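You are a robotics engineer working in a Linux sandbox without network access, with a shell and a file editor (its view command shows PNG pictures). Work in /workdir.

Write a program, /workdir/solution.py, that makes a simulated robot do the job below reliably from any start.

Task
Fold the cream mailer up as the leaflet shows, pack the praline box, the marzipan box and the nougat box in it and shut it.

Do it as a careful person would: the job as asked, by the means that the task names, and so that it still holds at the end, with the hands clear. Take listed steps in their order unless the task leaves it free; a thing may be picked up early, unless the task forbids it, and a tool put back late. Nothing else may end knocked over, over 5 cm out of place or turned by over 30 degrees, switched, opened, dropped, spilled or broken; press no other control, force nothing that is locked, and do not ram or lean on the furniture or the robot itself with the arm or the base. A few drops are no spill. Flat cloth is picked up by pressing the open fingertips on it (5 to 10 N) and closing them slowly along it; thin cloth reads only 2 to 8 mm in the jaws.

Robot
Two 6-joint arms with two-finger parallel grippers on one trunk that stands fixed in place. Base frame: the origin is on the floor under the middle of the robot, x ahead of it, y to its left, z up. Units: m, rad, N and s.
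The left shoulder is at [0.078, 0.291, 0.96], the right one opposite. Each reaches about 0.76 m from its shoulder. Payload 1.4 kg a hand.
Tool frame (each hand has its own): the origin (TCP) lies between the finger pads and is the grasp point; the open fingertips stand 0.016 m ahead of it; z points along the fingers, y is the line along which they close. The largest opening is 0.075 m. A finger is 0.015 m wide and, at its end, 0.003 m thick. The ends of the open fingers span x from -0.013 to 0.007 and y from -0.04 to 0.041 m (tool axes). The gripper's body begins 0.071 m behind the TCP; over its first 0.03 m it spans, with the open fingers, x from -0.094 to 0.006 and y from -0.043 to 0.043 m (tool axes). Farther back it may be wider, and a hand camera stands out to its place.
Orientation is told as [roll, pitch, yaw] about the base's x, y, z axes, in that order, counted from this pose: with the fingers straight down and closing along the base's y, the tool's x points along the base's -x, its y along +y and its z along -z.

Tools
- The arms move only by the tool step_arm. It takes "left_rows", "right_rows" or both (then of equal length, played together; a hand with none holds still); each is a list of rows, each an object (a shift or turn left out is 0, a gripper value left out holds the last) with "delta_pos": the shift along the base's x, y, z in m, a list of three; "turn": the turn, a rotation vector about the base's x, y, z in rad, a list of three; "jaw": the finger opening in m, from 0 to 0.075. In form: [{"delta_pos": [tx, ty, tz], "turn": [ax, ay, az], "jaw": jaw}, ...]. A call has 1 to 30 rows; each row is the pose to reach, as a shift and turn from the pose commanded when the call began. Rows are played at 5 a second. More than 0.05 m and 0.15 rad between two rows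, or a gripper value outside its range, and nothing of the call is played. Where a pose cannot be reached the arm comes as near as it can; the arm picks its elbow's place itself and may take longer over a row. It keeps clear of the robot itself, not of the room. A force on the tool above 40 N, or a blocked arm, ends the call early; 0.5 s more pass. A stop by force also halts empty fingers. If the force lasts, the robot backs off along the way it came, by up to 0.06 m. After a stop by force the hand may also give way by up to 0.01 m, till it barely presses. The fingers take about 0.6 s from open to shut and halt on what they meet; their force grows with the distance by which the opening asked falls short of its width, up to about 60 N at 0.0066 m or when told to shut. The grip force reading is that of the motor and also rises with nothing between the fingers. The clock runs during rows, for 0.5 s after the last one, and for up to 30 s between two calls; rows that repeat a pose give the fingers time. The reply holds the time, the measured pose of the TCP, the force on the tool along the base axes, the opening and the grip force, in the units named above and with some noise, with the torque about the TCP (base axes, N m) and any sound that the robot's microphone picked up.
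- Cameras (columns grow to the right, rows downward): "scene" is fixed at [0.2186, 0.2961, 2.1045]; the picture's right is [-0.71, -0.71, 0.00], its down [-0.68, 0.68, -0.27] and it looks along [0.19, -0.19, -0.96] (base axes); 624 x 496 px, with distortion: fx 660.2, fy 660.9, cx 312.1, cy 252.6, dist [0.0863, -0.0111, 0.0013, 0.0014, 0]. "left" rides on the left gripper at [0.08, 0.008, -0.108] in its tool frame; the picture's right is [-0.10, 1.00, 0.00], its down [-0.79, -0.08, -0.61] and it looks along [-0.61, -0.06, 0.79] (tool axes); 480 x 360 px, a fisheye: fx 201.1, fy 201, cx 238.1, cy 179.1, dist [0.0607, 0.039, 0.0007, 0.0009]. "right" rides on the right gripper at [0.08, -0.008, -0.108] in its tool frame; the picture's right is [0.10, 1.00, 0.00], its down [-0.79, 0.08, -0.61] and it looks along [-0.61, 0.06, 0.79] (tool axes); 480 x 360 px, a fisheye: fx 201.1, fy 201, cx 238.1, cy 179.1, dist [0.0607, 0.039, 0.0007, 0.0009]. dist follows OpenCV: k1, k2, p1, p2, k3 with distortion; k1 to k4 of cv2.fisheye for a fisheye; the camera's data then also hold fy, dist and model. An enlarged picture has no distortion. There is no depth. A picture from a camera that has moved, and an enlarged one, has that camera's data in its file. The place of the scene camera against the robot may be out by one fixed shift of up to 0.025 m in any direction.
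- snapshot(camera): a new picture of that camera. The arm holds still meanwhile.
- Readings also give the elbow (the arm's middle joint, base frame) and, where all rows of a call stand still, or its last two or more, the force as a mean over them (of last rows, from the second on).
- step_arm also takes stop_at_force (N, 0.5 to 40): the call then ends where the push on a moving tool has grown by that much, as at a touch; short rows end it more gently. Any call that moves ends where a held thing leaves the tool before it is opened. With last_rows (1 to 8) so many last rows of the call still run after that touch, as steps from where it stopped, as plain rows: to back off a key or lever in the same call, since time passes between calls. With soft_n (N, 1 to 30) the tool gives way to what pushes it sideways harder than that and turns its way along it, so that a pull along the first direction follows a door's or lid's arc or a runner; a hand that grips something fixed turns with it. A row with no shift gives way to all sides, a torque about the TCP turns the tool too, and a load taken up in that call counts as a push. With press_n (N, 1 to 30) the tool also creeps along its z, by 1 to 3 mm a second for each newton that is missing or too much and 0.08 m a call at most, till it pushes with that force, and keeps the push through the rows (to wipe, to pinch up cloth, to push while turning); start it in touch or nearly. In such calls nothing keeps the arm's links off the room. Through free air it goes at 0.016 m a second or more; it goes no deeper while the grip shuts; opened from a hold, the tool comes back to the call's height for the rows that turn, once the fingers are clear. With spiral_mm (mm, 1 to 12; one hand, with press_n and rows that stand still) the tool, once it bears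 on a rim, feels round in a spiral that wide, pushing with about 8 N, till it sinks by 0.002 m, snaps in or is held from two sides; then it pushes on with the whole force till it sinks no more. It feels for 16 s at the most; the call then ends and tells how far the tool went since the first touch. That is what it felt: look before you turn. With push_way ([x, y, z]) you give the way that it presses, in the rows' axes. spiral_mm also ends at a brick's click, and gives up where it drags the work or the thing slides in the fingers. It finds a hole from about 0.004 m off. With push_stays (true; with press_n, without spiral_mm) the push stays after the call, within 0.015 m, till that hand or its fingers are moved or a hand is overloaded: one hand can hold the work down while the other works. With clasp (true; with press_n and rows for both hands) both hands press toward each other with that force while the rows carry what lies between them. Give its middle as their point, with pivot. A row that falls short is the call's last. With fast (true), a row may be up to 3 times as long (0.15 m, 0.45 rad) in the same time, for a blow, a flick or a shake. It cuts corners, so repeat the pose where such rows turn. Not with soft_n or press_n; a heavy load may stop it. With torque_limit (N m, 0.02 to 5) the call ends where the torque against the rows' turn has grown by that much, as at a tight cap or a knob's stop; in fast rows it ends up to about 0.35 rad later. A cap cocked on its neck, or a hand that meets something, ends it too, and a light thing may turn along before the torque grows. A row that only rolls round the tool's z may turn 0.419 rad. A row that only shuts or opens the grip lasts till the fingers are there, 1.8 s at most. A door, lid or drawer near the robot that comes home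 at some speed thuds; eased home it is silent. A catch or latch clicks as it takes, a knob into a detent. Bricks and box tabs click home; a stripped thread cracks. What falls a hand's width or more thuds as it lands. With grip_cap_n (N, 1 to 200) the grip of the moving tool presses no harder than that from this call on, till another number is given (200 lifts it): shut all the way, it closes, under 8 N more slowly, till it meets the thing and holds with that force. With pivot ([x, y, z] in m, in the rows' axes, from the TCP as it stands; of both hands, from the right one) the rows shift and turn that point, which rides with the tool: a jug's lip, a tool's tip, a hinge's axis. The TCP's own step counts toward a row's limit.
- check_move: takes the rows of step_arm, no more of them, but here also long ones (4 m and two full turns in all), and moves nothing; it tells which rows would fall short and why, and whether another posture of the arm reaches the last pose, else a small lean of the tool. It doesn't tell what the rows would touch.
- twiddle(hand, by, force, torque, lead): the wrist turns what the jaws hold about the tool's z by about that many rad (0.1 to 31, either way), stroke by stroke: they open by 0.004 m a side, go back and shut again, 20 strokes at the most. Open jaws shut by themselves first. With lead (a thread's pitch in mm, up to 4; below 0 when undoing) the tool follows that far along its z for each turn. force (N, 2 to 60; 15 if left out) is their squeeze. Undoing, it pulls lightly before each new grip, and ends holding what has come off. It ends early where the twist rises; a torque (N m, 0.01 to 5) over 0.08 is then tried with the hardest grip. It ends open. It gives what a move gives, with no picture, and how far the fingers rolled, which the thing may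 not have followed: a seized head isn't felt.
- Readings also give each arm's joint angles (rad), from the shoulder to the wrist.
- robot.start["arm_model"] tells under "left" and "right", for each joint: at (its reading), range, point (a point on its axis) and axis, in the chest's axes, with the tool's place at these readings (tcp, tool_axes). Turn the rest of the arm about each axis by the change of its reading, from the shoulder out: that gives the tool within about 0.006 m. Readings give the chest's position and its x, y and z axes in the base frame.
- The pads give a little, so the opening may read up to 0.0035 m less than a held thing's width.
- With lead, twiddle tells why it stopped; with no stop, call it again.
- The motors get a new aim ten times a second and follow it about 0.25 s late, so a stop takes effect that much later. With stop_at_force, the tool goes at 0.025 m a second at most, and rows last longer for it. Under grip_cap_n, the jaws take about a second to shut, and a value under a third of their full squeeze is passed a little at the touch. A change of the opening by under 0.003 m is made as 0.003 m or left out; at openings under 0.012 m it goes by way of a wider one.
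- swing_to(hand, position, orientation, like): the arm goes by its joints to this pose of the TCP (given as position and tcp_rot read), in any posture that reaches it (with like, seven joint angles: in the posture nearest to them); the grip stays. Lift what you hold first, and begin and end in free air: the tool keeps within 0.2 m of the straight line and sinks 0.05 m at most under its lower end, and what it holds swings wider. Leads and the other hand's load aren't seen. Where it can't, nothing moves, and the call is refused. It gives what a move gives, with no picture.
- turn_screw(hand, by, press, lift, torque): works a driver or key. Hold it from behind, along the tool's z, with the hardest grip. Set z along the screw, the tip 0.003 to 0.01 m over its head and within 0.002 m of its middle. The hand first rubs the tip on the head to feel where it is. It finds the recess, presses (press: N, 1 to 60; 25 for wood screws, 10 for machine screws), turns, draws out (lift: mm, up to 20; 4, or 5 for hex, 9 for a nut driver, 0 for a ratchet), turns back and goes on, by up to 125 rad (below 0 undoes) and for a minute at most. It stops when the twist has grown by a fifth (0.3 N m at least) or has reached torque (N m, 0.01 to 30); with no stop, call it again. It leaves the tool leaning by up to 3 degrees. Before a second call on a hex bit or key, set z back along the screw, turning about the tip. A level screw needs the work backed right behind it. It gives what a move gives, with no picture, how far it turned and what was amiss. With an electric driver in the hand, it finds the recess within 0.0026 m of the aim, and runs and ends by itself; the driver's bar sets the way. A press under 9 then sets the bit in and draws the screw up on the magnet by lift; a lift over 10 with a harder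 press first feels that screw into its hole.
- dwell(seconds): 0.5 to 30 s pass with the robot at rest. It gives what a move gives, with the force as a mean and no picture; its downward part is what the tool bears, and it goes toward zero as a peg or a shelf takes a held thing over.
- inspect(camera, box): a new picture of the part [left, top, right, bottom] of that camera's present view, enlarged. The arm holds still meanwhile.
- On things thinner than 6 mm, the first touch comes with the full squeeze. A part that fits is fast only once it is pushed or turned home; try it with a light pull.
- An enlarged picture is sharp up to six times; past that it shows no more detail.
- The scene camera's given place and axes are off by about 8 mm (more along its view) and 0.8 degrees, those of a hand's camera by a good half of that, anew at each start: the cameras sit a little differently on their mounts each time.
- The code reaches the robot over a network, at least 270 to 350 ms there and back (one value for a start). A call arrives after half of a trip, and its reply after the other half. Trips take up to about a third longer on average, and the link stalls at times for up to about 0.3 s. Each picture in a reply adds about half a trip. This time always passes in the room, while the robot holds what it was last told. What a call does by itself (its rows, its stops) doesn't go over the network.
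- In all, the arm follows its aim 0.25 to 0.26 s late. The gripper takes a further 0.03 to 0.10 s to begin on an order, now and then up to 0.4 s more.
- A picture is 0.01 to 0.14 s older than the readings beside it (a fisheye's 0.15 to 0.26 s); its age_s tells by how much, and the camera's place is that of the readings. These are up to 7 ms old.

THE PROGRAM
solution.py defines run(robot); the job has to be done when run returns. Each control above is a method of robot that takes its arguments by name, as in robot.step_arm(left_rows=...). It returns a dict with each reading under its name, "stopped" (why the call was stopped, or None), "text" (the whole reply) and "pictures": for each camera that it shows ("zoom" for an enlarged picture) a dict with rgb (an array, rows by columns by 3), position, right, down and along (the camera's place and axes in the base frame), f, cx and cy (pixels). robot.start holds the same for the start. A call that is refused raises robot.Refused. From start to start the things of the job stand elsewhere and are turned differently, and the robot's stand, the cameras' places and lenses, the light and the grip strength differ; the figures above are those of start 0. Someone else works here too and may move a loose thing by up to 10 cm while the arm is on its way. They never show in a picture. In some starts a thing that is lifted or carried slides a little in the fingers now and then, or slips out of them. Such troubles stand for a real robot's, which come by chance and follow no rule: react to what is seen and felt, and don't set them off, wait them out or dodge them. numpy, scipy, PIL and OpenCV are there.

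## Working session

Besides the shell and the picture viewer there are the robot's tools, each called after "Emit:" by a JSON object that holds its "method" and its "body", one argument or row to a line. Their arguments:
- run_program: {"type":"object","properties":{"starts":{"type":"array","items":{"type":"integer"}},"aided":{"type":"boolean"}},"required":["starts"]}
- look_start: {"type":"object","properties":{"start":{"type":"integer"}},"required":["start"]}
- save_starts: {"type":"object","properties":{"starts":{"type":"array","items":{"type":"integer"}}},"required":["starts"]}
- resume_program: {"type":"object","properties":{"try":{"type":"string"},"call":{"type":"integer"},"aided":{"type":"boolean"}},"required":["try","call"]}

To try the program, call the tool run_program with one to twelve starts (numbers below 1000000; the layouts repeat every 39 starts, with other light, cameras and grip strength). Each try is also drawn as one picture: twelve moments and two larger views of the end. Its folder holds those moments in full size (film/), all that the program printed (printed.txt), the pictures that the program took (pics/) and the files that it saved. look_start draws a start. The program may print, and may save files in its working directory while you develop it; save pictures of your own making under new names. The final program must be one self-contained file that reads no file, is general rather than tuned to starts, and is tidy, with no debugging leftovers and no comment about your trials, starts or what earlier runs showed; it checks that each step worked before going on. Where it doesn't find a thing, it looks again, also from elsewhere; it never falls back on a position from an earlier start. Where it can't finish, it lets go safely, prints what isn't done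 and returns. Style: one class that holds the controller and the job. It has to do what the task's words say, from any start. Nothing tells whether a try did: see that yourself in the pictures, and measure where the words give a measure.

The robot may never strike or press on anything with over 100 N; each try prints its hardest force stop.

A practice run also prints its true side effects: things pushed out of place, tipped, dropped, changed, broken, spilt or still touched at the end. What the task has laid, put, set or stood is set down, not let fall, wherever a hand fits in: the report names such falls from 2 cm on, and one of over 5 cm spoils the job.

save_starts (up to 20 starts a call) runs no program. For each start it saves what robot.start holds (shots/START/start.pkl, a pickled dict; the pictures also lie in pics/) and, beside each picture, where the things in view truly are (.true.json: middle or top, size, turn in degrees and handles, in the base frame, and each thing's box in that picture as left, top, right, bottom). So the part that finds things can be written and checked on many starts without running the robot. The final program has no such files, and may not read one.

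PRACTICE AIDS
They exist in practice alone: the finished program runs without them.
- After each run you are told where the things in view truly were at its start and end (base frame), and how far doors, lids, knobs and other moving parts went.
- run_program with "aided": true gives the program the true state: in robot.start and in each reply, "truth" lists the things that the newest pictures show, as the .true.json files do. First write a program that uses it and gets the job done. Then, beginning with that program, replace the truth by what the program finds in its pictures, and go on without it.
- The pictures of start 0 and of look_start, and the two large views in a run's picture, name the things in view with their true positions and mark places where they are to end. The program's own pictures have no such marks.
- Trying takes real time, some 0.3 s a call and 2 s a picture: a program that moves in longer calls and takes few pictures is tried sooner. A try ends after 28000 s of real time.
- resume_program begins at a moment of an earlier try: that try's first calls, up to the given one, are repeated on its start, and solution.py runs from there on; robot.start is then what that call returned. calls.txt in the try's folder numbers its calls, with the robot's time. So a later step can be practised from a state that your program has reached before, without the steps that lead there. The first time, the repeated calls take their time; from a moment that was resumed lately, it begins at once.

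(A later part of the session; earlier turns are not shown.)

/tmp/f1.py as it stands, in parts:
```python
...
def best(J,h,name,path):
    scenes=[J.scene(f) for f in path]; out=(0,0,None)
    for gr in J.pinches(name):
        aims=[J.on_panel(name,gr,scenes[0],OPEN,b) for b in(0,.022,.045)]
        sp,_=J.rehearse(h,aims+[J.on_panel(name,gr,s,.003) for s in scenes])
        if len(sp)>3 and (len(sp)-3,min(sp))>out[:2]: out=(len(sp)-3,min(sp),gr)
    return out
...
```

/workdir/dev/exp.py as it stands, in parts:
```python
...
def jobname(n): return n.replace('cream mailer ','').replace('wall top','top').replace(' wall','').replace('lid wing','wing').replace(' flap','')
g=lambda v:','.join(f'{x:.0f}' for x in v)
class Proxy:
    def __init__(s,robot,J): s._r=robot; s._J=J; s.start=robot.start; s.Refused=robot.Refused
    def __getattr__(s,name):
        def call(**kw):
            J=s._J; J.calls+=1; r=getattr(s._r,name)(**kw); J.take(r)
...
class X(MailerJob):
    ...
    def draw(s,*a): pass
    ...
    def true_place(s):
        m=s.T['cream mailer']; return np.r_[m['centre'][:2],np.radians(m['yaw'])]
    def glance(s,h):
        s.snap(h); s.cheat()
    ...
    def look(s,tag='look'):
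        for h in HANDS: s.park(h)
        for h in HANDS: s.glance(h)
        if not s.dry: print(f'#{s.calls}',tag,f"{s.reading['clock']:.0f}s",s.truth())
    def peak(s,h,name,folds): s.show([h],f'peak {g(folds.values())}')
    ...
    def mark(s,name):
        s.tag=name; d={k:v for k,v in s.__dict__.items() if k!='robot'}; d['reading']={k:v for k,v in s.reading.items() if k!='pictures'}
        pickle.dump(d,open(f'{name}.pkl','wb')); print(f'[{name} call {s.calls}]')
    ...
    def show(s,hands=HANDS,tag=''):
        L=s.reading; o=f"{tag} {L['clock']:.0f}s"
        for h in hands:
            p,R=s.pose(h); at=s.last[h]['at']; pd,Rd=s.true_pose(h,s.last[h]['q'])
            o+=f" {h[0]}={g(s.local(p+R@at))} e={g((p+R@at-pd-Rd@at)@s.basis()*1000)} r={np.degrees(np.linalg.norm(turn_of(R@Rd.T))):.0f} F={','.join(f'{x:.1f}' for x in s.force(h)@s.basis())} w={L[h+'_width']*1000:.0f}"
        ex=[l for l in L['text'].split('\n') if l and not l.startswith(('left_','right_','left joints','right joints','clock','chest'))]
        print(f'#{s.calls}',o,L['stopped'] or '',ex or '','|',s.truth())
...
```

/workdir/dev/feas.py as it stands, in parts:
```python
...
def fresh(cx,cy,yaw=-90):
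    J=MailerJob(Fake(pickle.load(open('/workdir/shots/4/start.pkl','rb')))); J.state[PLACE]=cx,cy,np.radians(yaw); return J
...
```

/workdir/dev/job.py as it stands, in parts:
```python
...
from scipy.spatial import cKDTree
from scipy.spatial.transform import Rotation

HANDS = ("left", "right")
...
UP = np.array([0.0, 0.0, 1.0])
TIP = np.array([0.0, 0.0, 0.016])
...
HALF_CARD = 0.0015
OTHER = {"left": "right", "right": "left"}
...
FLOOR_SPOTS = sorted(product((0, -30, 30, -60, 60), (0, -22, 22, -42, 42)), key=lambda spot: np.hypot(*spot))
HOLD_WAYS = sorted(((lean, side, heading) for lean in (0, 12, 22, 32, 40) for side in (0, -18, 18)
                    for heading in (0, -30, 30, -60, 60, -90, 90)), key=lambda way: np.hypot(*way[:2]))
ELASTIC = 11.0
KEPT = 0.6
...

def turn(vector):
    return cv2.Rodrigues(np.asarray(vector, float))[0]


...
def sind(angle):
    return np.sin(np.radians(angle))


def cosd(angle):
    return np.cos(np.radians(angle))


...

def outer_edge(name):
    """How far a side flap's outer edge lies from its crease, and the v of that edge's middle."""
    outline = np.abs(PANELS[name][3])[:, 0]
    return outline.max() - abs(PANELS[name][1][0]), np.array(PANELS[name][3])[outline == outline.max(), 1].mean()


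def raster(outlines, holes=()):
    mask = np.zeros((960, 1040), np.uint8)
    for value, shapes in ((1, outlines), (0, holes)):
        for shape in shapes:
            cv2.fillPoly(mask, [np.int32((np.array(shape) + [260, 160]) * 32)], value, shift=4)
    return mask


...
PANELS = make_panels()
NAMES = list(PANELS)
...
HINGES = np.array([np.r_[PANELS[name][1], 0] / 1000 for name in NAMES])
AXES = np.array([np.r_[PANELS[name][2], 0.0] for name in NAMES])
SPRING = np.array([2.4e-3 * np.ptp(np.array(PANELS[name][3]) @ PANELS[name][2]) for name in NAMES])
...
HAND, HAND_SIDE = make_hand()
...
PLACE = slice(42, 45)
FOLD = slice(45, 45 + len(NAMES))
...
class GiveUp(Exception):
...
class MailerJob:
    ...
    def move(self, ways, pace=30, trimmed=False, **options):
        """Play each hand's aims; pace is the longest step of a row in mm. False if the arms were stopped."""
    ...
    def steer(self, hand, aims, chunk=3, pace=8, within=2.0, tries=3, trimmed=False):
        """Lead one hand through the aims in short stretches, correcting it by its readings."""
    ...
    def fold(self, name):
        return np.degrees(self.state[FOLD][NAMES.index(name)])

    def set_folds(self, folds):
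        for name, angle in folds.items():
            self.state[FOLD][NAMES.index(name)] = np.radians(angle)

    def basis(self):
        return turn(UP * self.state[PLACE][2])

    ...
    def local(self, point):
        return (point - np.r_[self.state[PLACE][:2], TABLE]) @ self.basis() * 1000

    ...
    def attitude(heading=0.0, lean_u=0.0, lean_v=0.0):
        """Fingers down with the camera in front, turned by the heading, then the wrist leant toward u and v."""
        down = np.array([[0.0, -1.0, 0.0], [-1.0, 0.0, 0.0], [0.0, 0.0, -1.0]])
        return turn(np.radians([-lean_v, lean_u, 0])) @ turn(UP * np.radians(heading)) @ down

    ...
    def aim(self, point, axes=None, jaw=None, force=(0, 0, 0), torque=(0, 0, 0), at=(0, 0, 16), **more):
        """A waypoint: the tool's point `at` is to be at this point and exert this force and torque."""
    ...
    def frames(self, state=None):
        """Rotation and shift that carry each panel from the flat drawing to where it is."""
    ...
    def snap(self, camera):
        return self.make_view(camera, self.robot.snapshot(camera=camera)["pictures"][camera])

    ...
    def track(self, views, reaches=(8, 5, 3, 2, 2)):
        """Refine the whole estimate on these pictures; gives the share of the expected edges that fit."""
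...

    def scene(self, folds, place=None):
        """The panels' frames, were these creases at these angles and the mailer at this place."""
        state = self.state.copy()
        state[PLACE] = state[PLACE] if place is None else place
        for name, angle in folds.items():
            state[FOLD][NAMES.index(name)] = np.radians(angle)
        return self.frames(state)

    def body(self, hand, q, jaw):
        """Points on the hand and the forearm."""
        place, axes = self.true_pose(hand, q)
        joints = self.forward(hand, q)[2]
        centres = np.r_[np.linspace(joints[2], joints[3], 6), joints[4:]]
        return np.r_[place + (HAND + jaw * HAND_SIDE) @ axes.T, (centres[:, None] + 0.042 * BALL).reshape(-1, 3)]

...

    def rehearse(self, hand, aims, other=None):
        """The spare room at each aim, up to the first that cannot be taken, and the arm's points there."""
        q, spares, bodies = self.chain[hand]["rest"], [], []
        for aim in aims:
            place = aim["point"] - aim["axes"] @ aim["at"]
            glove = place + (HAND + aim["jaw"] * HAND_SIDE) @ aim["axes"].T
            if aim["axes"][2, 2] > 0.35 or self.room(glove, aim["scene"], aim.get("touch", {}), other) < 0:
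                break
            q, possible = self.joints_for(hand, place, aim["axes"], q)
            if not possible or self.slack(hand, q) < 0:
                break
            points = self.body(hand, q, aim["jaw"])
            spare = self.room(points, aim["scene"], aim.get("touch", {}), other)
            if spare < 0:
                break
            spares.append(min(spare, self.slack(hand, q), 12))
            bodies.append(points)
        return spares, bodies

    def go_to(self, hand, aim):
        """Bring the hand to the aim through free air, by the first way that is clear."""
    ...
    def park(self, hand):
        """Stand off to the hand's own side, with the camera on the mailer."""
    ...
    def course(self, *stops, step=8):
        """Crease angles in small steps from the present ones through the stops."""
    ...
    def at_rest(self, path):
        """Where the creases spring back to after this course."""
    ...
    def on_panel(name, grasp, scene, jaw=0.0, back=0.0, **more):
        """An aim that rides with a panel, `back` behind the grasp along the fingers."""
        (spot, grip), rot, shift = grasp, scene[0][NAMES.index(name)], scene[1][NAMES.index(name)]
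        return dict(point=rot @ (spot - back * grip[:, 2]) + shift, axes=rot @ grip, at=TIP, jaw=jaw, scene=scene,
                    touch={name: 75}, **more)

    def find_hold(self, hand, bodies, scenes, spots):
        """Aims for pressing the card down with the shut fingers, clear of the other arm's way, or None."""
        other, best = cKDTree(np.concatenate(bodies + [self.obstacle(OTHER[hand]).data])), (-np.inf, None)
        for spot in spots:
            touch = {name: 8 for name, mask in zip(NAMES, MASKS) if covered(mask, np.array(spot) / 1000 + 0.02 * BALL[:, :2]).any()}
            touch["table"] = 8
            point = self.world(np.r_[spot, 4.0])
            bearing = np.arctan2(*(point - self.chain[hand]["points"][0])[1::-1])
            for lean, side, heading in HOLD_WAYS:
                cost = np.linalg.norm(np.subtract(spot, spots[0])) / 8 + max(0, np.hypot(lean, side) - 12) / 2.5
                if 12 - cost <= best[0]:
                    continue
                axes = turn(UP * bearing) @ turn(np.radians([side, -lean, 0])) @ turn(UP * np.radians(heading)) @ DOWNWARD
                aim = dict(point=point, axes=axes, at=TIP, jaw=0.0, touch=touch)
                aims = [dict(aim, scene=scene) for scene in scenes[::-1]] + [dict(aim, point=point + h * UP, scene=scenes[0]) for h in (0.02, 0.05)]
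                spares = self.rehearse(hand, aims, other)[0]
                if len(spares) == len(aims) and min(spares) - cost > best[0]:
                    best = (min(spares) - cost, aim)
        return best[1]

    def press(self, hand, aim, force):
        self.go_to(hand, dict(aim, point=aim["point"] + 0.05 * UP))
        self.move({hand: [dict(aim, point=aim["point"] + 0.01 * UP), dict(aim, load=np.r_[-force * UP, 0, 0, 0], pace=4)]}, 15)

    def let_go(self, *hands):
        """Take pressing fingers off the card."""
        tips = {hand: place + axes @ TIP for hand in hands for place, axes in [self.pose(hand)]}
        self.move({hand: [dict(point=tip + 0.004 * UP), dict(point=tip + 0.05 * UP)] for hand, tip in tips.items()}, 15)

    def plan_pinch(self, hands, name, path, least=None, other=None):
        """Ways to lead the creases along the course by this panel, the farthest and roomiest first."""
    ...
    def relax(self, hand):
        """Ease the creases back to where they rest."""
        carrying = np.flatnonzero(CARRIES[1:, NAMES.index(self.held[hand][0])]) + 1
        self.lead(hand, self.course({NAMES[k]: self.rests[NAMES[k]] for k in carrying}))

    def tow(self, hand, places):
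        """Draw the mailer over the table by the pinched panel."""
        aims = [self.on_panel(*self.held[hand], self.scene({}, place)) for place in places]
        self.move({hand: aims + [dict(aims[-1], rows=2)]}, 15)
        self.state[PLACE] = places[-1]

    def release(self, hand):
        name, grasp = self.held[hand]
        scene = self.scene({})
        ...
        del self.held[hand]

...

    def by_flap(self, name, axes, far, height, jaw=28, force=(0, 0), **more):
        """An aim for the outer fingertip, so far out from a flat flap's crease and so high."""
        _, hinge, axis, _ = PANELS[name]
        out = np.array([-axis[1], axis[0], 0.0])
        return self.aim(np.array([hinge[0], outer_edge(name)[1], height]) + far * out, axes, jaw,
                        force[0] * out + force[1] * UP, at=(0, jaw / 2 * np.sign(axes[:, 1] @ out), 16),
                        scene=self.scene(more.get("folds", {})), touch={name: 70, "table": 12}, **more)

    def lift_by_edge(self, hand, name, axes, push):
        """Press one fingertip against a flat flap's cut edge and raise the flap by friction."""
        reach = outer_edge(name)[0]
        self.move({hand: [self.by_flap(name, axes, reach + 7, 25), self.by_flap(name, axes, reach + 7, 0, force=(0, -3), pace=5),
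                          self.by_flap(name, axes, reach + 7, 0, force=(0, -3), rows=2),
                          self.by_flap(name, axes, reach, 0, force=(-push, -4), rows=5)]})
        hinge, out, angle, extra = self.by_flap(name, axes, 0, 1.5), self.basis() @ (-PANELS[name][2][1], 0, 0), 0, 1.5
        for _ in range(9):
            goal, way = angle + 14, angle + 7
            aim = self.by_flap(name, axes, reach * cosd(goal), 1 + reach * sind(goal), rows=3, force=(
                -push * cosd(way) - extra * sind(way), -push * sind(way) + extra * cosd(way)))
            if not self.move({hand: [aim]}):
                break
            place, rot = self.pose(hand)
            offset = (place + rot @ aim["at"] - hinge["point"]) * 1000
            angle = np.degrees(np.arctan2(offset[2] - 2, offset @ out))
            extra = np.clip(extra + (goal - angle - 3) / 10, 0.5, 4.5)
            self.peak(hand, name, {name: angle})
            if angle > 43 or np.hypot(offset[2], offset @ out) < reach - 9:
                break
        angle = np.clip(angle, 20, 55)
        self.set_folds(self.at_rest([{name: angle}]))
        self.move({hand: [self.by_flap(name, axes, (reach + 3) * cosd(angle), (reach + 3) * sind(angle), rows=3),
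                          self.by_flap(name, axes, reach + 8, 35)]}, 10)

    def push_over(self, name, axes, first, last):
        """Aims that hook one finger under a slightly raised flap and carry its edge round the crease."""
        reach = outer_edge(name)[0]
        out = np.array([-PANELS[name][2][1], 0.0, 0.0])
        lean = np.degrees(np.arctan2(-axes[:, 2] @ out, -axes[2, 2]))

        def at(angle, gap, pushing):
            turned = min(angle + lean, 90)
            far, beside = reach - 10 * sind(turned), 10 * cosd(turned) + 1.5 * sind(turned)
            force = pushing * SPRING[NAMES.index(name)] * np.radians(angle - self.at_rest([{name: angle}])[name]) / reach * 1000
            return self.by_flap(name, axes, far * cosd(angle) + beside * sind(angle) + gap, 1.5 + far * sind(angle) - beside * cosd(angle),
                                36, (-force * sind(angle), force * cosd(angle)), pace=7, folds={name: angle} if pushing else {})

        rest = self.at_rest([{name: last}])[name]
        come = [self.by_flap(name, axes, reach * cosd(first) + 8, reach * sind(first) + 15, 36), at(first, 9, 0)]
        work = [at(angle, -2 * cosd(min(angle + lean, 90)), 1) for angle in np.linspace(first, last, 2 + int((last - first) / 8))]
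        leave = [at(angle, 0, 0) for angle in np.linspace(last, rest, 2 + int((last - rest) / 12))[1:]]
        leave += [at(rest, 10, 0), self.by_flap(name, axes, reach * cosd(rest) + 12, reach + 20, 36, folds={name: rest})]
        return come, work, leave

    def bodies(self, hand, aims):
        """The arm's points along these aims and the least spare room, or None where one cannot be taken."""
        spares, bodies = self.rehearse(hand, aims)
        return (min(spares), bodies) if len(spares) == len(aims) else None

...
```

```bash
cd /workdir; cat > /tmp/t1.py <<'E'
import sys; sys.path.insert(0,'/workdir/dev')
from feas import *
from multiprocessing import Pool
def f(a):
    cx,cy,yaw=a; J=fresh(cx,cy,yaw); F={'back':88,'lid':-32,'right back ear':-38,'left back ear':-38}; J.set_folds(F); J.rests.update(F); h='right'; E=h+' front ear'
    J.set_folds({E:52}); J.rests[E]=52
    path=J.course({'front':45,E:38},{'front':85,E:0},{'front':100,E:-14}); w=next(J.plan_pinch([h],E,path,least=3),None)
    if not w: return f'{a} none'
    u=[-100*J.on_panel(E,w[1],J.scene(f))['axes'][:,2]@J.basis() for f in(w[2][0],w[2][-1])]
    nxt=path[min(len(w[2]),len(path)-1)]
    return f"{a} -> {g(w[2][-1].values())} {g(u[0])} {g(u[1])} cam {g(w[1][1][:,0]*100)} {why(J,h,J.on_panel(E,w[1],J.scene(nxt),.003))}"
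with Pool(2) as p:
    for r in p.map(f,list(product((.41,.45),(.14,.2,.27),(-60,-70,-80)))): print(r)
E
time python3 /tmp/t1.py
```

```text
(0.41, 0.14, -60) -> 69,15 49,-61,63 77,-2,64 cam -61,-79,0 table@-96,-46,-60=-2 right inner@-92,0,-53=5 front@6,2,16=20
(0.41, 0.14, -70) -> 69,15 49,-61,63 77,-2,64 cam -61,-79,0 table@-96,-46,-60=-2 right inner@-92,0,-53=5 front@6,2,16=20
(0.41, 0.14, -80) -> 53,30 53,-50,68 75,5,66 cam -50,-87,0 table@-96,-46,-60=-12 right inner@-92,-22,-53=-3 right top@-34,-8,-15=16
(0.41, 0.2, -60) -> 69,15 49,-61,63 77,-2,64 cam -61,-79,0 table@-96,-46,-60=-2 right inner@-92,0,-53=5 front@6,2,16=20
(0.41, 0.2, -70) -> 85,0 44,-71,56 71,-6,70 cam -71,-71,0 joint5=-0 right inner@-92,22,-53=17 table@-92,22,-53=17
(0.41, 0.2, -80) -> 53,30 53,-50,68 75,5,66 cam -50,-87,0 table@-96,-46,-60=-12 right inner@-92,-22,-53=-3 right top@-34,-8,-15=16
(0.41, 0.27, -60) -> 61,23 44,-71,56 65,-10,75 cam -71,-71,0 table@-96,-46,-60=-3 right outer@-7,-2,16=7 right inner@-82,-22,-53=10
(0.41, 0.27, -70) -> 85,0 44,-71,56 71,-6,70 cam -71,-71,0 joint5=-99 right inner@-92,22,-53=17 table@-92,22,-53=17
(0.41, 0.27, -80) -> 53,30 53,-50,68 75,5,66 cam -50,-87,0 table@-96,-46,-60=-12 right inner@-92,-22,-53=-3 right top@-34,-8,-15=16
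(0.45, 0.14, -60) -> 61,23 44,-71,56 65,-10,75 cam -71,-71,0 table@-96,-46,-60=-3 right outer@-7,-2,16=7 right inner@-82,-22,-53=10
(0.45, 0.14, -70) -> 69,15 49,-61,63 77,-2,64 cam -61,-79,0 table@-96,-46,-60=-2 right inner@-92,0,-53=5 front@6,2,16=20
(0.45, 0.14, -80) -> 85,0 44,-71,56 71,-6,70 cam -71,-71,0 joint5=-99 right inner@-92,22,-53=17 table@-92,22,-53=17
(0.45, 0.2, -60) -> 53,30 44,-71,56 61,-14,78 cam -71,-71,0 joint2=-99 table@-96,-46,-60=3 right outer@-7,-2,16=7
(0.45, 0.2, -70) -> 69,15 49,-61,63 77,-2,64 cam -61,-79,0 table@-96,-46,-60=-2 right inner@-92,0,-53=5 front@6,2,16=20
(0.45, 0.2, -80) -> 77,8 44,-71,56 70,-7,71 cam -71,-71,0 joint5=-3 table@-96,-46,-60=9 right inner@-92,0,-53=16
(0.45, 0.27, -60) -> 53,30 37,-79,48 53,-23,82 cam -79,-61,0 joint2=-99 front@6,0,16=25 right outer@-7,-2,16=25
(0.45, 0.27, -70) -> 85,0 44,-71,56 71,-6,70 cam -71,-71,0 joint5=-99 right inner@-92,22,-53=17 table@-92,22,-53=17
(0.45, 0.27, -80) -> 77,8 44,-71,56 70,-7,71 cam -71,-71,0 joint5=-99 table@-96,-46,-60=9 right inner@-92,0,-53=16
real	0m9.738s
user	0m18.003s
sys	0m0.157s
```

```bash
cd /workdir
python3 - <<'E'
s=open('dev/job.py').read()
i=s.index('    def scene(self'); j=s.index('    def body(self')
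s=s[:i]+'''    def scene(self, folds, place=None, tip=("front", 0.0)):
        """The panels' frames with these crease angles, at this place, with the floor tipped up about a crease."""
        state = self.state.copy()
        state[PLACE] = state[PLACE] if place is None else place
        for name, angle in folds.items():
            state[FOLD][NAMES.index(name)] = np.radians(angle)
        (rots, shifts), k = self.frames(state), NAMES.index(tip[0])
        hinge, rot = rots[0] @ HINGES[k] + shifts[0], turn(-np.radians(tip[1]) * rots[0] @ AXES[k])
        return rot @ rots, hinge + (shifts - hinge) @ rot.T

'''+s[j:]
i=s.index('def outer_edge'); j=s.index('def raster')
s=s[:i]+'''def outer_edge(name):
    """The way out from a panel's crease, how far its outer edge lies that way, and the crease's point behind its middle."""
    _, hinge, axis, outline = PANELS[name]
    out = np.array([-axis[1], axis[0], 0.0])
    far = (np.array(outline) - hinge) @ out[:2]
    return out, far.max(), np.r_[np.array(outline)[far == far.max()].mean(0), 0] - far.max() * out


'''+s[j:]
i=s.index('    def by_flap'); j=s.index('    def lift_by_edge')
s=s[:i]+'''    def by_flap(self, name, axes, far, height, jaw=28, force=(0, 0), aside=0.0, **more):
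        """An aim for the outer fingertip, so far out from a flat flap's crease and so high."""
        out, _, middle = outer_edge(name)
        return self.aim(middle + far * out + height * UP + aside * np.cross(UP, out), axes, jaw,
                        force[0] * out + force[1] * UP, at=(0, jaw / 2 * np.sign(axes[:, 1] @ out), 16),
                        scene=self.scene(more.get("folds", {})), touch={name: 70, "table": 12}, **more)

'''+s[j:]
s=s.replace('''        reach = outer_edge(name)[0]
        self.move({hand: [self.by_flap(name, axes, reach + 7, 25)''','''        reach = outer_edge(name)[1]
        self.move({hand: [self.by_flap(name, axes, reach + 7, 25)''')
s=s.replace("self.basis() @ (-PANELS[name][2][1], 0, 0), 0, 1.5","self.basis() @ outer_edge(name)[0], 0, 1.5")
i=s.index('    def push_over'); j=s.index('    def bodies')
s=s[:i]+'''    def push_over(self, name, axes, first, last, aside=0.0):
        """Aims that hook one finger under a slightly raised flap and carry its edge round the crease."""
        out, reach, _ = outer_edge(name)
        lean = np.degrees(np.arctan2(-axes[:, 2] @ out, -axes[2, 2]))

        def at(angle, gap, pushing):
            turned = min(angle + lean, 90)
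            far, beside = reach - 10 * sind(turned), 10 * cosd(turned) + 1.5 * sind(turned)
            force = pushing * SPRING[NAMES.index(name)] * np.radians(angle - self.at_rest([{name: angle}])[name]) / far * 1000
            return self.by_flap(name, axes, far * cosd(angle) + beside * sind(angle) + gap, 1.5 + far * sind(angle) - beside * cosd(angle),
                                32, (-force * sind(angle), force * cosd(angle)), aside, pace=7, folds={name: angle})

        rest = self.at_rest([{name: last}])[name]
        come = [self.by_flap(name, axes, reach * cosd(first) + 8, reach * sind(first) + 15, 32, aside=aside, folds={name: first}), at(first, 9, 0)]
        work = [at(angle, -2 * cosd(min(angle + lean, 90)), 1) for angle in np.linspace(first, last, 2 + int((last - first) / 8))]
        leave = [at(angle, 0, 0.5 * (angle > rest + 11)) for angle in np.linspace(last, rest, 2 + int((last - rest) / 12))[1:]]
        leave += [at(rest, 10, 0), self.by_flap(name, axes, reach * cosd(rest) + 12, reach + 20, 32, aside=aside, folds={name: rest})]
        return come, work, leave

'''+s[j:]
s=s.replace('''        reach = outer_edge(name)[0]
        lift, first''','''        reach = outer_edge(name)[1]
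        lift, first''')
s+='''
    def plan_pair(self, options, spots, keep=6):
        """Of (cost, hand, aims, note) options, the roomiest for which the other hand finds a hold."""
        found = []
        for cost, hand, aims, note in sorted(options, key=lambda option: option[0]):
            if len(found) >= keep and 12 - cost < found[keep - 1][0]:
                break
            aims = aims()
            clear = self.bodies(hand, aims)
            if clear:
                found = sorted(found + [(clear[0] - cost, hand, aims, clear[1], note)], key=lambda way: -way[0])
        for _, hand, aims, bodies, note in found[:keep]:
            hold = self.find_hold(OTHER[hand], bodies, [aim["scene"] for aim in aims[::3] + aims[-1:]], spots(hand, note))
            if hold:
                return hand, note, hold
        raise GiveUp("the hands find no way to work together here")

    def crease_front(self, hand, angle):
        """Hold the front wall down and swing the floor up by the pinched wing, so that the wall stays raised."""
        scenes = [self.scene({"front": a}, tip=("front", a)) for a in np.linspace(0, angle, 11)]
        aims = [self.on_panel(*self.held[hand], scene, 0.003) for scene in scenes]
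        bodies = self.rehearse(hand, aims)[1]
        for count in range(len(bodies), 7, -1):
            hold = self.find_hold(OTHER[hand], bodies[:count], scenes[:count:3] + [scenes[count - 1]],
                                  [(u, v) for u in (-40, -65, -15) for v in (-72, -82)])
            if hold:
                break
        else:
            raise GiveUp("the floor cannot be swung up")
        print('crease',len(bodies),count,self.local(hold['point']),-100*hold['axes'][:,2]@self.basis())
        self.press(OTHER[hand], hold, 16)
        aims = [dict(aim, jaw=0.0, load=np.r_[aim["scene"][0][0][:, 2] * 3 * i / 10, 0, 0, 0]) for i, aim in enumerate(aims[:count])]
        self.move({hand: aims + [dict(aims[-1], rows=10)]}, 12)
        self.peak(hand, "front", {"front": angle * (count - 1) / 10})
        self.rests.update(self.at_rest([{"front": angle * (count - 1) / 10}]))
        down = int(self.rests["front"] / angle * 10)
        self.move({hand: [dict(aim, load=np.zeros(6)) for aim in aims[:down - 1:-1]]}, 15)
        self.move({hand: [dict(aims[0], load=np.zeros(6))], OTHER[hand]: [dict(point=hold["point"] + (0, 0, 0.005)), dict(point=hold["point"] + (-0.02, 0, 0.07))]}, 15)
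        self.set_folds({"front": self.rests["front"]})

    def push_front(self, last):
        """Push the front wall over while the other hand holds the floor."""
        first, options = self.fold("front"), []
        for hand, aside, heading, lean_u, lean_v in product(HANDS, (28, 45), (90, -90, 75, -75, 105, -105), (0, 12, 24, 34), (-14, -24)):
            side = 1 if hand == "right" else -1
            way = (self.attitude(heading, side * lean_u, lean_v), first, last, side * aside)
            options.append((abs(abs(heading) - 90) / 6 + aside / 8 + abs(lean_u - 18) / 10, hand,
                            lambda way=way: sum(self.push_over("front", *way)[:2], [])[::2], way))
        hand, way, hold = self.plan_pair(options, lambda hand, way: [(-np.sign(way[3]) * u, v) for u in (30, 45, 60, 75) for v in (26, 18)])
        print('front',hand,-100*way[0][:,2],way[0][:,0],way[3],'hold',self.local(hold['point']),-100*hold['axes'][:,2]@self.basis())
        self.press(OTHER[hand], hold, 20)
        self.go_to(hand, self.push_over("front", *way)[0][0])
        self.glance(hand)
        come, work, leave = self.push_over("front", way[0], self.fold("front"), *way[2:])
        self.steer(hand, come)
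        for i in range(0, len(work), 5):
            self.move({hand: work[i:i + 5]}, trimmed=True)
            self.peak(hand, "front", work[i:i + 5][-1]["folds"])
        self.rests.update(self.at_rest([{"front": last}]))
        self.move({hand: leave})
        self.let_go(OTHER[hand])
'''
open('dev/job.py','w').write(s)
E
cat > solution.py <<'E'
import sys, re; sys.path.insert(0,'/workdir/dev')
from exp import *
def run(robot):
    J=X(robot,('040',118)); A=J.attitude
    J.rests.update({'back':88,'lid':-32,'right wing':0,'right back ear':-38,'left back ear':-38})
    J.relax('right'); J.set_folds({'right back ear':-38,'left back ear':-38}); J.let_go('left'); J.park('left')
    J.tow('right',np.linspace(J.state[PLACE],[.42,.2,np.radians(-92)],8)); J.show(['right'],'towed'); J.glance('left'); J.mark('towed')
    J.crease_front('right',75); J.release('right'); J.look(); J.track([J.snap(h) for h in HANDS]); J.offset=J.state[PLACE]-J.true_place(); print(J.offset*1000); J.mark('creased')
    J.push_front(158); J.look(); J.mark('front'); J.draw()
E
time python3 dev/dry.py 12
```

```text
[towed] 19s
crease 11 11 [-65. -82.   4.] [-33.3 -49.6  80.2]
[ 59.    2.  331.6]
[creased] 56sTraceback (most recent call last):
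  File "/workdir/dev/dry.py", line 90, in <module>
    runpy.run_path('/workdir/solution.py')['run'](F); print('dry time',round(F.clock))
    ~~~~~~~~~~~~~~~~~~~~~~~~~~~~~~~~~~~~~~~~~~~~~^^^
  File "/workdir/solution.py", line 9, in run
    J.push_front(158); J.look(); J.mark('front'); J.draw()
    ~~~~~~~~~~~~^^^^^
  File "/workdir/dev/job.py", line 1119, in push_front
    hand, way, hold = self.plan_pair(options, lambda hand, way: [(-np.sign(way[3]) * u, v) for u in (30, 45, 60, 75) for v in (26, 18)])
                      ~~~~~~~~~~~~~~^^^^^^^^^^^^^^^^^^^^^^^^^^^^^^^^^^^^^^^^^^^^^^^^^^^^^^^^^^^^^^^^^^^^^^^^^^^^^^^^^^^^^^^^^^^^^^^^^^^^
  File "/workdir/dev/job.py", line 1086, in plan_pair
    raise GiveUp("the hands find no way to work together here")
job.GiveUp: the hands find no way to work together here

real	0m7.322s
user	0m7.308s
sys	0m0.144s
```

```bash
cd /workdir; cat > /tmp/t1.py <<'E'
import sys; sys.path.insert(0,'/workdir/dev')
from feas import *
J=fresh(.42,.2,-92); F={'back':88,'lid':-32,'right back ear':-38,'left back ear':-38,'front':38}; J.set_folds(F); J.rests.update(F)
for h,s in(('left',-1),('right',1)):
  for hd in(90,-90):
   for lu,lv in((12,-14),(24,-24)):
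    c,w,l=J.push_over('front',J.attitude(hd,s*lu,lv),38,158,s*28); A=c+w; sp,B=J.rehearse(h,A)
    print(h,hd,lu,lv,len(sp),len(A),A[min(len(sp),len(A)-1)]['folds'],why(J,h,A[min(len(sp),len(A)-1)]))
    if len(sp)==len(A):
        H=J.find_hold(OTHER[h],B,[a['scene'] for a in A[::3]+A[-1:]],[(-s*u,v) for u in(30,45,60,75) for v in(26,18)]); print('   hold',H and (J.local(H['point']),-100*H['axes'][:,2]@J.basis()))
E
time python3 /tmp/t1.py
```

```text
left 90 12 -14 19 19 {'front': np.float64(158.0)} floor@-7,2,16=15 back@-49,-15,-32=21 left back ear@-49,-15,-32=21
   hold None
left 90 24 -24 19 19 {'front': np.float64(158.0)} floor@-7,2,16=13 left front ear@-41,12,-23=16 table@-22,5,-1=23
   hold None
left -90 12 -14 19 19 {'front': np.float64(158.0)} floor@6,-2,16=15 back@6,2,16=22 lid@6,12,-23=23
   hold None
left -90 24 -24 19 19 {'front': np.float64(158.0)} floor@6,-2,16=13 back@6,2,16=23 table@6,-5,-1=29
   hold None
right 90 12 -14 10 19 {'front': np.float64(98.0)} joint2=-99 front@arm=37 right front ear@6,0,5=42
right 90 24 -24 19 19 {'front': np.float64(158.0)} floor@6,2,16=13 back@6,-2,16=23 table@6,5,-1=29
   hold None
right -90 12 -14 0 19 {'front': 38} joint5=-99 right front ear@-22,0,-1=29 block0@103,-22,-115=36
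right -90 24 -24 0 19 {'front': 38} joint5=-99 block0@103,-22,-115=16 right front ear@-28,0,-8=22
real	0m3.967s
user	0m4.102s
sys	0m0.064s
```

```bash
cd /workdir; cat > /tmp/t1.py <<'E'
import sys; sys.path.insert(0,'/workdir/dev')
from feas import *
J=fresh(.42,.2,-92); F={'back':88,'lid':-32,'right back ear':-38,'left back ear':-38,'front':38}; J.set_folds(F); J.rests.update(F)
J.last['left']['q']=J.reach('left',np.array([.4,.45,.9]),DOWNWARD,J.chain['left']['rest'])
c,w,l=J.push_over('front',J.attitude(90,-24,-20),38,158,-40); A=c+w; sp,B=J.rehearse('left',A); O=cKDTree(np.concatenate(B))
for spot in((45,26),(75,26),(75,15),(110,26),(160,20)):
  for hd,lu,lv in((0,25,-10),(90,25,-10),(90,35,-15),(45,35,-15),(0,40,-15)):
    for f in(38,158):
      a=J.aim((*spot,4),J.attitude(hd,lu,lv),0,scene=J.scene({'front':f}),touch={n:8 for n in('floor','table','right outer','right inner','right top')})
      print(spot,hd,lu,lv,f,why(J,'right',a,O)) if f==158 else None
E
time python3 /tmp/t1.py
```

```text
(45, 26) 0 25 -10 158 right back ear@-42,-19,-42=-5 lid@-67,31,-60=-4 back@-34,-8,-15=-4
(45, 26) 90 25 -10 158 right wing@6,-46,-60=-0 lid@6,-46,-60=2 other=3
(45, 26) 90 35 -15 158 front@6,12,-23=-2 floor@6,4,5=2 right wing@6,-46,-60=3
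(45, 26) 45 35 -15 158 lid@-49,-15,-32=-4 back@-49,-15,-32=-4 right wing@-38,-46,-60=-3
(45, 26) 0 40 -15 158 lid@-51,19,-42=-5 back@-41,12,-23=-5 right wing@-62,22,-53=-4
(75, 26) 0 25 -10 158 right wing@-67,31,-60=-4 back@-40,15,-32=-4 right back ear@-49,0,-32=-4
(75, 26) 90 25 -10 158 right wing@-9,-46,-60=4 floor@6,4,5=4 front@-2,8,-15=4
(75, 26) 90 35 -15 158 right front ear@6,12,-23=0 front@-2,8,-15=2 floor@6,4,5=2
(75, 26) 45 35 -15 158 right wing@-81,-31,-60=-4 back@-49,-15,-32=-4 lid@-92,-22,-53=-4
(75, 26) 0 40 -15 158 right wing@-62,22,-53=-4 right back ear@-49,15,-32=-1 floor@6,-4,5=2
(75, 15) 0 25 -10 158 right wing@-67,0,-60=-5 front@6,0,-8=-4 back@-49,15,-32=-4
(75, 15) 90 25 -10 158 front@-2,6,-8=-5 right front ear@-2,6,-8=-2 floor@6,4,5=4
(75, 15) 90 35 -15 158 right front ear@6,8,-15=-4 front@-2,6,-8=-3 floor@6,4,5=2
(75, 15) 45 35 -15 158 front@-2,6,-8=-4 right front ear@6,0,-15=-4 right wing@-67,-46,-60=-4
(75, 15) 0 40 -15 158 right front ear@6,-12,-23=-5 front@6,6,-8=-5 right wing@-81,15,-60=-3
(110, 26) 0 25 -10 158 right wing@-67,31,-60=-4 right outer@6,-4,5=5 table@6,-4,5=7
(110, 26) 90 25 -10 158 right outer@6,4,5=4 table@6,4,5=6 right front ear@-11,6,-8=9
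(110, 26) 90 35 -15 158 right outer@6,4,5=2 table@6,4,5=4 right front ear@-11,6,-8=8
(110, 26) 45 35 -15 158 right wing@-81,-31,-60=-4 right outer@6,-4,5=2 table@6,-4,5=4
(110, 26) 0 40 -15 158 right wing@-81,46,-60=-3 right outer@6,-4,5=2 table@6,-4,5=4
(160, 20) 0 25 -10 158 right inner@6,-4,5=5 table@6,-4,5=7 right top@6,0,5=8
(160, 20) 90 25 -10 158 right inner@6,4,5=4 table@6,4,5=6 right top@-1,4,5=8
(160, 20) 90 35 -15 158 right inner@6,4,5=2 table@6,4,5=4 right top@-1,4,5=8
(160, 20) 45 35 -15 158 right inner@6,-4,5=2 table@6,-4,5=4 right top@6,4,5=7
(160, 20) 0 40 -15 158 right inner@6,-4,5=2 table@6,-4,5=4 right top@6,0,5=7
real	0m0.699s
user	0m0.834s
sys	0m0.063s
```

```bash
cd /workdir; python3 - <<'E'
s=open('dev/job.py').read()
i=s.index('HOLD_WAYS ='); j=s.index('ELASTIC =')
s=s[:i]+'''HOLD_WAYS = sorted(product((0, -30, 30, -60, 60, -90, 90, -120, 120), (0, 12, -12, 23, -23, 33, -33), (0, -10, -20, -30, 10)),
                   key=lambda way: np.hypot(*way[1:]))
'''+s[j:]
i=s.index('            bearing = np.arctan2'); j=s.index('                aim = dict(point=point, axes=axes, at=TIP, jaw=0.0, touch=touch)')
s=s[:i]+'''            away = (point - self.chain[hand]["points"][0])[:2]
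            for way in HOLD_WAYS:
                cost = np.linalg.norm(np.subtract(spot, spots[0])) / 8 + max(0, np.hypot(*way[1:]) - 12) / 2.5
                axes = self.basis() @ self.attitude(*way)
                if 12 - cost <= best[0] or np.linalg.norm(away - 0.2 * axes[:2, 2]) > 0.52:
                    continue
'''+s[j:]
s=s.replace('''                spares = self.rehearse(hand, aims, other)[0]
                if len(spares) == len(aims) and min(spares) - cost > best[0]:''','''                spares = self.rehearse(hand, aims, other, best[0] + cost)[0]
                if len(spares) == len(aims) and min(spares) - cost > best[0]:''')
s=s.replace('''    def rehearse(self, hand, aims, other=None):''','''    def rehearse(self, hand, aims, other=None, least=0.0):''')
s=s.replace('''aim.get("touch", {}), other) < 0:''','''aim.get("touch", {}), other) < max(least, 0):''')
s=s.replace('''            touch = {name: 8 for name, mask''','''            touch = {name: 14 for name, mask''').replace('''touch["table"] = 8''','''touch["table"] = 14''')
s=s.replace("product(HANDS, (28, 45), (90, -90, 75, -75, 105, -105), (0, 12, 24, 34), (-14, -24))","product(HANDS, (24,), (90, -90, 75, -75, 105, -105), (20, 28, 36), (-14, -24))").replace("abs(lean_u - 18) / 10","abs(lean_u - 28) / 10")
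s=s.replace("for u in (30, 45, 60, 75) for v in (26, 18)]","for u in (45, 55, 65, 75) for v in (27, 23)]")
s=s.replace('''        def at(angle, gap, pushing):
''','''        def folds(angle):
            ears = [side + " front ear" for side in HANDS if name == "front"]
            return {name: angle} | dict.fromkeys(ears, np.interp(angle, (134, 160), (0, -72)))

        def at(angle, gap, pushing):
''').replace("aside, pace=7, folds={name: angle})","aside, pace=7, folds=folds(angle))")
open('dev/job.py','w').write(s)
E
time python3 dev/dry.py 12
```

```text
[towed] 19s
crease 11 11 [-40. -72.   4.] [-37.3 -48.6  79. ]
   crease_front:1105 press:834 (9 rows) left table -2@9
   run:8 crease_front:1112 (13 rows) left table -1@1
[ 59.    2.  331.6]
[creased] 59s
front right [ 46.5 -23.2  85.4] [ 0.9  0.1 -0.5] 24 hold [-75.  23.   4.] [-39.1   0.   92.1]
[front] 105s
dry time 105
real	0m9.818s
user	0m9.770s
sys	0m0.139s
```

Emit:
{"method": "resume_program", "body": {
  "try": "040_start12",
  "call": 118,
  "aided": true
}}

```text
start 12: the program ran to its end; ended at 412 s after 36 calls; force stops 0; side effects: none; picture: runs/041_start12/film.png
truly, at the start (base frame, m): cream mailer middle [0.421, 0.167, 0.721], turned -84.0 degrees; praline box middle [0.623, -0.085, 0.739], turned -102.0 degrees; cream mailer inside top [0.425, 0.168, 0.723], turned -84.0 degrees; marzipan box middle [0.607, -0.161, 0.738], turned -102.0 degrees; nougat box middle [0.59, -0.237, 0.738], turned -102.0 degrees; cream mailer front wall middle [0.336, 0.158, 0.721], turned to 0.0 degrees (shut 90.0, open 0.0); cream mailer right front ear middle [0.348, 0.05, 0.721], turned to -0.0 degrees (shut 90.0, open 0.0); cream mailer right outer wall middle [0.433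, 0.048, 0.721], turned to -0.0 degrees (shut 90.0, open 0.0); cream mailer left front ear middle [0.326, 0.267, 0.721], turned to -0.0 degrees (shut 90.0, open 0.0); cream mailer right wall top middle [0.437, 0.013, 0.721], turned to 0.0 degrees (shut 90.0, open 0.0); cream mailer right inner wall middle [0.441, -0.021, 0.721], turned to 0.0 degrees (shut 90.0, open 0.0); cream mailer left outer wall middle [0.408, 0.287, 0.721], turned to -0.0 degrees (shut 90.0, open 0.0); cream mailer back wall middle [0.506, 0.176, 0.721], turned to -0.0 degrees (shut 90.0, open 0.0); cream mailer right back ear middle [0.516, 0.068, 0.721], turned to 0.0 degrees (shut 90.0, open 0.0); cream mailer left wall top middle [0.405, 0.321, 0.721], turned to 0.0 degrees (shut 90.0, open 0.0); cream mailer left back ear middle [0.493, 0.284, 0.721], turned to 0.0 degrees (shut 90.0, open 0.0)
truly, at the end (base frame, m): cream mailer middle [0.429, 0.204, 0.721], turned -90.0 degrees; praline box middle [0.623, -0.085, 0.739], turned -102.0 degrees; cream mailer inside top [0.433, 0.203, 0.723], turned -90.0 degrees; marzipan box middle [0.607, -0.161, 0.738], turned -102.0 degrees; nougat box middle [0.59, -0.237, 0.738], turned -102.0 degrees; cream mailer right front ear middle [0.365, 0.096, 0.751], turned to -10.5 degrees (shut 90.0, open 0.0); cream mailer left front ear middle [0.367, 0.312, 0.751], turned to -10.5 degrees (shut 90.0, open 0.0); cream mailer right inner wall middle [0.428, 0.014, 0.722], turned to 0.1 degrees (shut 90.0, open 0.0); cream mailer left inner wall middle [0.43, 0.393, 0.722], turned to 0.0 degrees (shut 90.0, open 0.0); cream mailer right wall top middle [0.428, 0.049, 0.722], turned to 0.2 degrees (shut 90.0, open 0.0); cream mailer left wall top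 middle [0.43, 0.358, 0.722], turned to -0.0 degrees (shut 90.0, open 0.0); cream mailer right outer wall middle [0.428, 0.084, 0.721], turned to -0.0 degrees (shut 90.0, open 0.0); cream mailer left outer wall middle [0.43, 0.324, 0.722], turned to 0.3 degrees (shut 90.0, open 0.0); cream mailer right lid wing middle [0.516, 0.103, 0.828], turned to 1.2 degrees (shut 90.0, open 0.0); cream mailer left lid wing middle [0.518, 0.303, 0.828], turned to 0.1 degrees (shut 90.0, open 0.0); cream mailer right back ear middle [0.499, 0.099, 0.751], turned to -38.3 degrees (shut 90.0, open 0.0)
truly, parts that move: cream mailer front wall turns from 90 (shut) to 0 (open) degrees: 0 at the start, 0 to 146 on the way, 81.1 at the end; cream mailer right front ear turns from 90 (shut) to 0 (open) degrees: -0 at the start, -25.2 to 0.5 on the way, -10.5 at the end; cream mailer right outer wall turns from 90 (shut) to 0 (open) degrees: -0 at the start, -0 to 2.2 on the way, -0 at the end; cream mailer left front ear turns from 90 (shut) to 0 (open) degrees: -0 at the start, -25.2 to 0.1 on the way, -10.5 at the end; cream mailer right wall top turns from 90 (shut) to 0 (open) degrees: 0 at the start, 0 to 0.3 on the way, 0.2 at the end; cream mailer right inner wall turns from 90 (shut) to 0 (open) degrees: 0 at the start, 0 to 0.1 on the way, 0.1 at the end; cream mailer left outer wall turns from 90 (shut) to 0 (open) degrees: -0 at the start, -0 to 4.5 on the way, 0.3 at the end; cream mailer back wall turns from 90 (shut) to 0 (open) degrees: -0 at the start, -0 to 159.6 on the way, 86 at the end
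#122 towed 317s r=115,79,98 e=0,-0,-1 r=0 F=0.4,-0.3,0.3 w=2   | 421,203,-93 BW=85 RBE=-38 L=-30
[towed call 123]
crease 11 11 [-40. -72.   4.] [-37.3 -48.6  79. ]
#127 peak 75 335s r=119,-112,155 e=5,1,-4 r=1 F=-6.5,-0.3,-2.6 w=2   | 383,203,-94 tilt74 FW=74 ROW=2 LFE=-4 LOW=4 BW=86 RBE=-38 LBE=-38 L=-29
#134 look 356s 424,206,-94 FW=31? BW=86? RBE=-38 LBE=-38? L=-31?
[ -2.4  -0.2 -10.2]
[creased call 136]
front right [ 46.5 -23.2  85.4] [ 0.9  0.1 -0.5] 24 hold [-75.  23.   4.] [-39.1   0.   92.1]
#145 peak 62,0,0 384s r=12,-73,65 e=-12,9,17 r=3 F=-0.5,2.8,-0.2 w=32   | 424,206,-94 FW=70 BW=86 RBE=-38? LBE=-38 L=-31
#146 peak 102,0,0 388s r=22,-25,65 e=-2,19,11 r=4 F=0.2,3.3,-0.8 w=32   | 429,204,-91 FW=108 BW=86 RBE=-38? LBE=-38 L=-31
#147 peak 142,-22,-22 391s r=27,2,45 e=3,15,9 r=3 F=-1.0,3.3,-6.7 w=32   | 429,204,-91 FW=140 RFE=-10 LFE=-10 BW=86 RBE=-38 LBE=-38 L=-31
#148 peak 158,-66,-66 393s r=26,5,39 e=2,10,16 r=3 F=-2.7,3.3,-11.3 w=32   | 429,204,-91 FW=146 RFE=-25 LFE=-25 BW=86 RBE=-38 LBE=-38 L=-31
#154 look 411s 429,204,-90 FW=81? RFE=-10 LFE=-10 BW=86? RBE=-38 LBE=-38? L=-31?
[front call 154]
```

```bash
cd /workdir
python3 - <<'E'
s=open('dev/job.py').read()
s+='''
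    def thread(self, hand, stations, ways):
        """For each station (a function from the tool's axes to an aim), axes that keep clear and change little."""
        costs, axes = np.array([way[0] for way in ways]), np.array([way[1] for way in ways])
        apart = np.arccos(np.clip((np.einsum("aij,bij->ab", axes, axes) - 1) / 2, -1, 1))
        apart = np.where(apart < 0.95, 5 * apart + 5 * apart ** 2, np.inf)
        total, links = np.zeros(len(ways)), []
        for station in stations:
            links.append((total[:, None] + apart).argmin(0))
            total = (total[:, None] + apart).min(0) + costs
            for k in np.flatnonzero(total < np.inf):
                spares = self.rehearse(hand, [station(axes[k])])[0]
                total[k] += (12 - spares[0]) ** 2 / 8 if spares else np.inf
            if total.min() == np.inf:
                raise GiveUp(f"the {hand} hand finds no way through {len(links)}")
        picks = [total.argmin()]
        for link in links[:0:-1]:
            picks.insert(0, link[picks[0]])
        return axes[picks]

    def touching(self, name, spot, axes, scene, gap=0.0, force=0.0, **more):
        """An aim that sets the shut fingertips against this spot of a panel's outer face."""
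        rot, shift = scene[0][NAMES.index(name)], scene[1][NAMES.index(name)]
        axes, corners = self.basis() @ axes, HAND[HAND[:, 2] > 0.015]
        depth = (corners - TIP) @ axes.T @ rot[:, 2]
        return dict(point=rot @ np.r_[np.array(spot) / 1000, -HALF_CARD - gap / 1000 - depth.max()] + shift, axes=axes, at=TIP, jaw=0.0,
                    load=np.r_[force * rot[:, 2], 0, 0, 0], scene=scene, touch={name: 24}, **more)

    def plan_swing(self, hand, name, last):
        """The tool's axes, by the ear's angle, for pushing it round with the fingertips low down."""
        side, first = 1 if hand == "right" else -1, self.fold(name)
        keys = np.array([first, max(first + 20, 25), 70, 105, 132, last])
        ways = [(np.hypot(lean_u, lean_v) / 30, self.attitude(heading, side * lean_u, lean_v))
                for heading in range(-120, 121, 30) for lean_u in (0, 15, 28, 40, 52) for lean_v in (-36, -24, -12, 0, 12)]
        stations = [lambda axes, angle=angle: self.touching(name, self.ear_spot(name), axes, self.scene({name: angle})) for angle in keys]
        return Slerp(keys, Rotation.from_matrix(self.thread(hand, stations, ways)))

    @staticmethod
    def ear_spot(name):
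        return np.sign(PANELS[name][3][0]) * (126, 71)

    def swing_aims(self, name, turning, last):
        first, spot, rest = self.fold(name), self.ear_spot(name), self.at_rest([{name: last}])[name]

        def at(angle, gap=0.0, share=0.0):
            force = share * SPRING[NAMES.index(name)] * np.radians(angle - self.at_rest([{name: angle}])[name]) / 0.041
            axes = turning(np.clip(angle, *turning.times[[0, -1]])).as_matrix()
            return self.touching(name, spot, axes, self.scene({name: angle}), gap, force, folds={name: angle}, pace=8)

        def backed(aim, length):
            return dict(aim, point=aim["point"] - length * aim["axes"][:, 2], pace=15)

        work = [at(angle, 0, 0.6) for angle in np.linspace(first, last, 2 + int((last - first) / 11))]
        leave = [at(angle) for angle in np.linspace(last, rest, 6)[1:]] + [at(rest, 8), backed(at(rest, 8), 0.06)]
        return [backed(at(first, 9), 0.055), dict(at(first, 9), pace=12)], work, leave

    def swing_ears(self, hand, last=156):
        """Push one side's ears round, each with the fingertips, while the other hand holds the floor."""
        side = 1 if hand == "right" else -1
        for name in (hand + " front ear", hand + " back ear"):
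            turning = self.plan_swing(hand, name, last)
            aims = self.swing_aims(name, turning, last)[1][::2]
            print(name,[g(-100*R[:,2])+'/'+g(100*R[:2,0]) for R in turning(turning.times).as_matrix()])
            bodies = [self.body(hand, self.reach(hand, aim["point"] - aim["axes"] @ TIP, aim["axes"], self.chain[hand]["rest"]), 0.0) for aim in aims]
            hold = self.find_hold(OTHER[hand], bodies, [self.scene({})], [(-side * u, v) for u in (40, 60, 75) for v in (-10, -25, 10)])
            self.press(OTHER[hand], hold, 14)
            self.go_to(hand, self.swing_aims(name, turning, last)[0][0])
            self.glance(hand)
            come, work, leave = self.swing_aims(name, turning, last)
            self.steer(hand, come)
            self.steer(hand, work, chunk=4, trimmed=True)
            self.peak(hand, name, {name: last})
            self.rests.update(self.at_rest([{name: last}]))
            self.move({hand: leave})
            self.let_go(OTHER[hand])
            self.look()
'''
s=s.replace("import Rotation\n","import Rotation, Slerp\n")
s=s.replace("\n\ndef turn(vector)","\ng=lambda v:','.join(f'{x:.0f}' for x in v)\n\n\ndef turn(vector)")
s=s.replace('''        for i in range(0, len(work), 5):
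            self.move({hand: work[i:i + 5]}, trimmed=True)
            self.peak(hand, "front", work[i:i + 5][-1]["folds"])
''','''        for i in range(0, len(work), 6):
            self.steer(hand, work[i:i + 6], trimmed=True, tries=3*(i+6>=len(work)))
            self.peak(hand, "front", work[i:i + 6][-1]["folds"])
''').replace("at(angle, -2 * cosd(min(angle + lean, 90)), 1)","at(angle, -2 * cosd(min(angle + lean, 90)), 0.6)").replace("reach - 10 * sind(turned), 10 * cosd(turned)","reach - 13 * sind(turned), 13 * cosd(turned)")
open('dev/job.py','w').write(s)
E
cat > solution.py <<'E'
import sys, re; sys.path.insert(0,'/workdir/dev')
from exp import *
def run(robot):
    J=X(robot,('041',136)); A=J.attitude
    J.set_folds({'front':31}); J.rests['front']=31
    J.push_front(156); J.look(); J.mark('front')
    if J.dry: F={'left front ear':-35,'right front ear':-35}; J.set_folds(F); J.rests.update(F)
    for h in ('right','left'):
        t=time.time(); J.swing_ears(h); J.mark(h); print(time.time()-t) if J.dry else 0
    J.draw()
E
time python3 dev/dry.py 12
```

```text
front left [-46.5 -23.2  85.4] [-0.9  0.1 -0.5] -24 hold [75. 27.  4.] [ 54.2 -16.4  82.4]
[front] 45s
right front ear ['78,18,60/39,-89', '76,-35,54/-46,-88', '62,-37,69/-50,-86', '64,-19,75/-44,-88', '47,20,86/-74,-45', '47,20,86/-74,-45']
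right back ear ['76,-35,54/63,61', '73,-51,45/67,63', '73,-51,45/67,63', '78,18,60/49,41', '64,0,77/66,50', '64,-19,75/70,55']
   run:9 swing_ears:1211 (22 rows) right~right wing -0@6
[right] 137s
7.609562873840332
left front ear ['-24,-58,78/97,-8', '-24,-58,78/97,-8', '-46,-39,80/88,-10', '-47,20,86/74,-45', '-47,20,86/74,-45', '-47,20,86/74,-45']
   swing_ears:1203 press:836 (8 rows) right~front -1@8
   run:9 swing_ears:1208 (5 rows) arms -7@5
   run:9 swing_ears:1211 (21 rows) arms -4@1
left back ear ['-44,-56,70/84,-53', '-64,0,77/66,-50', '-64,-0,77/66,-50', '-64,-0,77/77,-0', '-47,-20,86/88,-5', '-26,-21,94/97,-3']Traceback (most recent call last):
  File "/workdir/dev/dry.py", line 90, in <module>
    runpy.run_path('/workdir/solution.py')['run'](F); print('dry time',round(F.clock))
    ~~~~~~~~~~~~~~~~~~~~~~~~~~~~~~~~~~~~~~~~~~~~~^^^
  File "/workdir/solution.py", line 9, in run
    t=time.time(); J.swing_ears(h); J.mark(h); print(time.time()-t) if J.dry else 0
                   ~~~~~~~~~~~~^^^
  File "/workdir/dev/job.py", line 1203, in swing_ears
    self.press(OTHER[hand], hold, 14)
    ~~~~~~~~~~^^^^^^^^^^^^^^^^^^^^^^^
  File "/workdir/dev/job.py", line 835, in press
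    self.go_to(hand, dict(aim, point=aim["point"] + 0.05 * UP))
                                     ~~~^^^^^^^^^
TypeError: 'NoneType' object is not subscriptable

real	0m17.409s
user	0m17.385s
sys	0m0.127s
```

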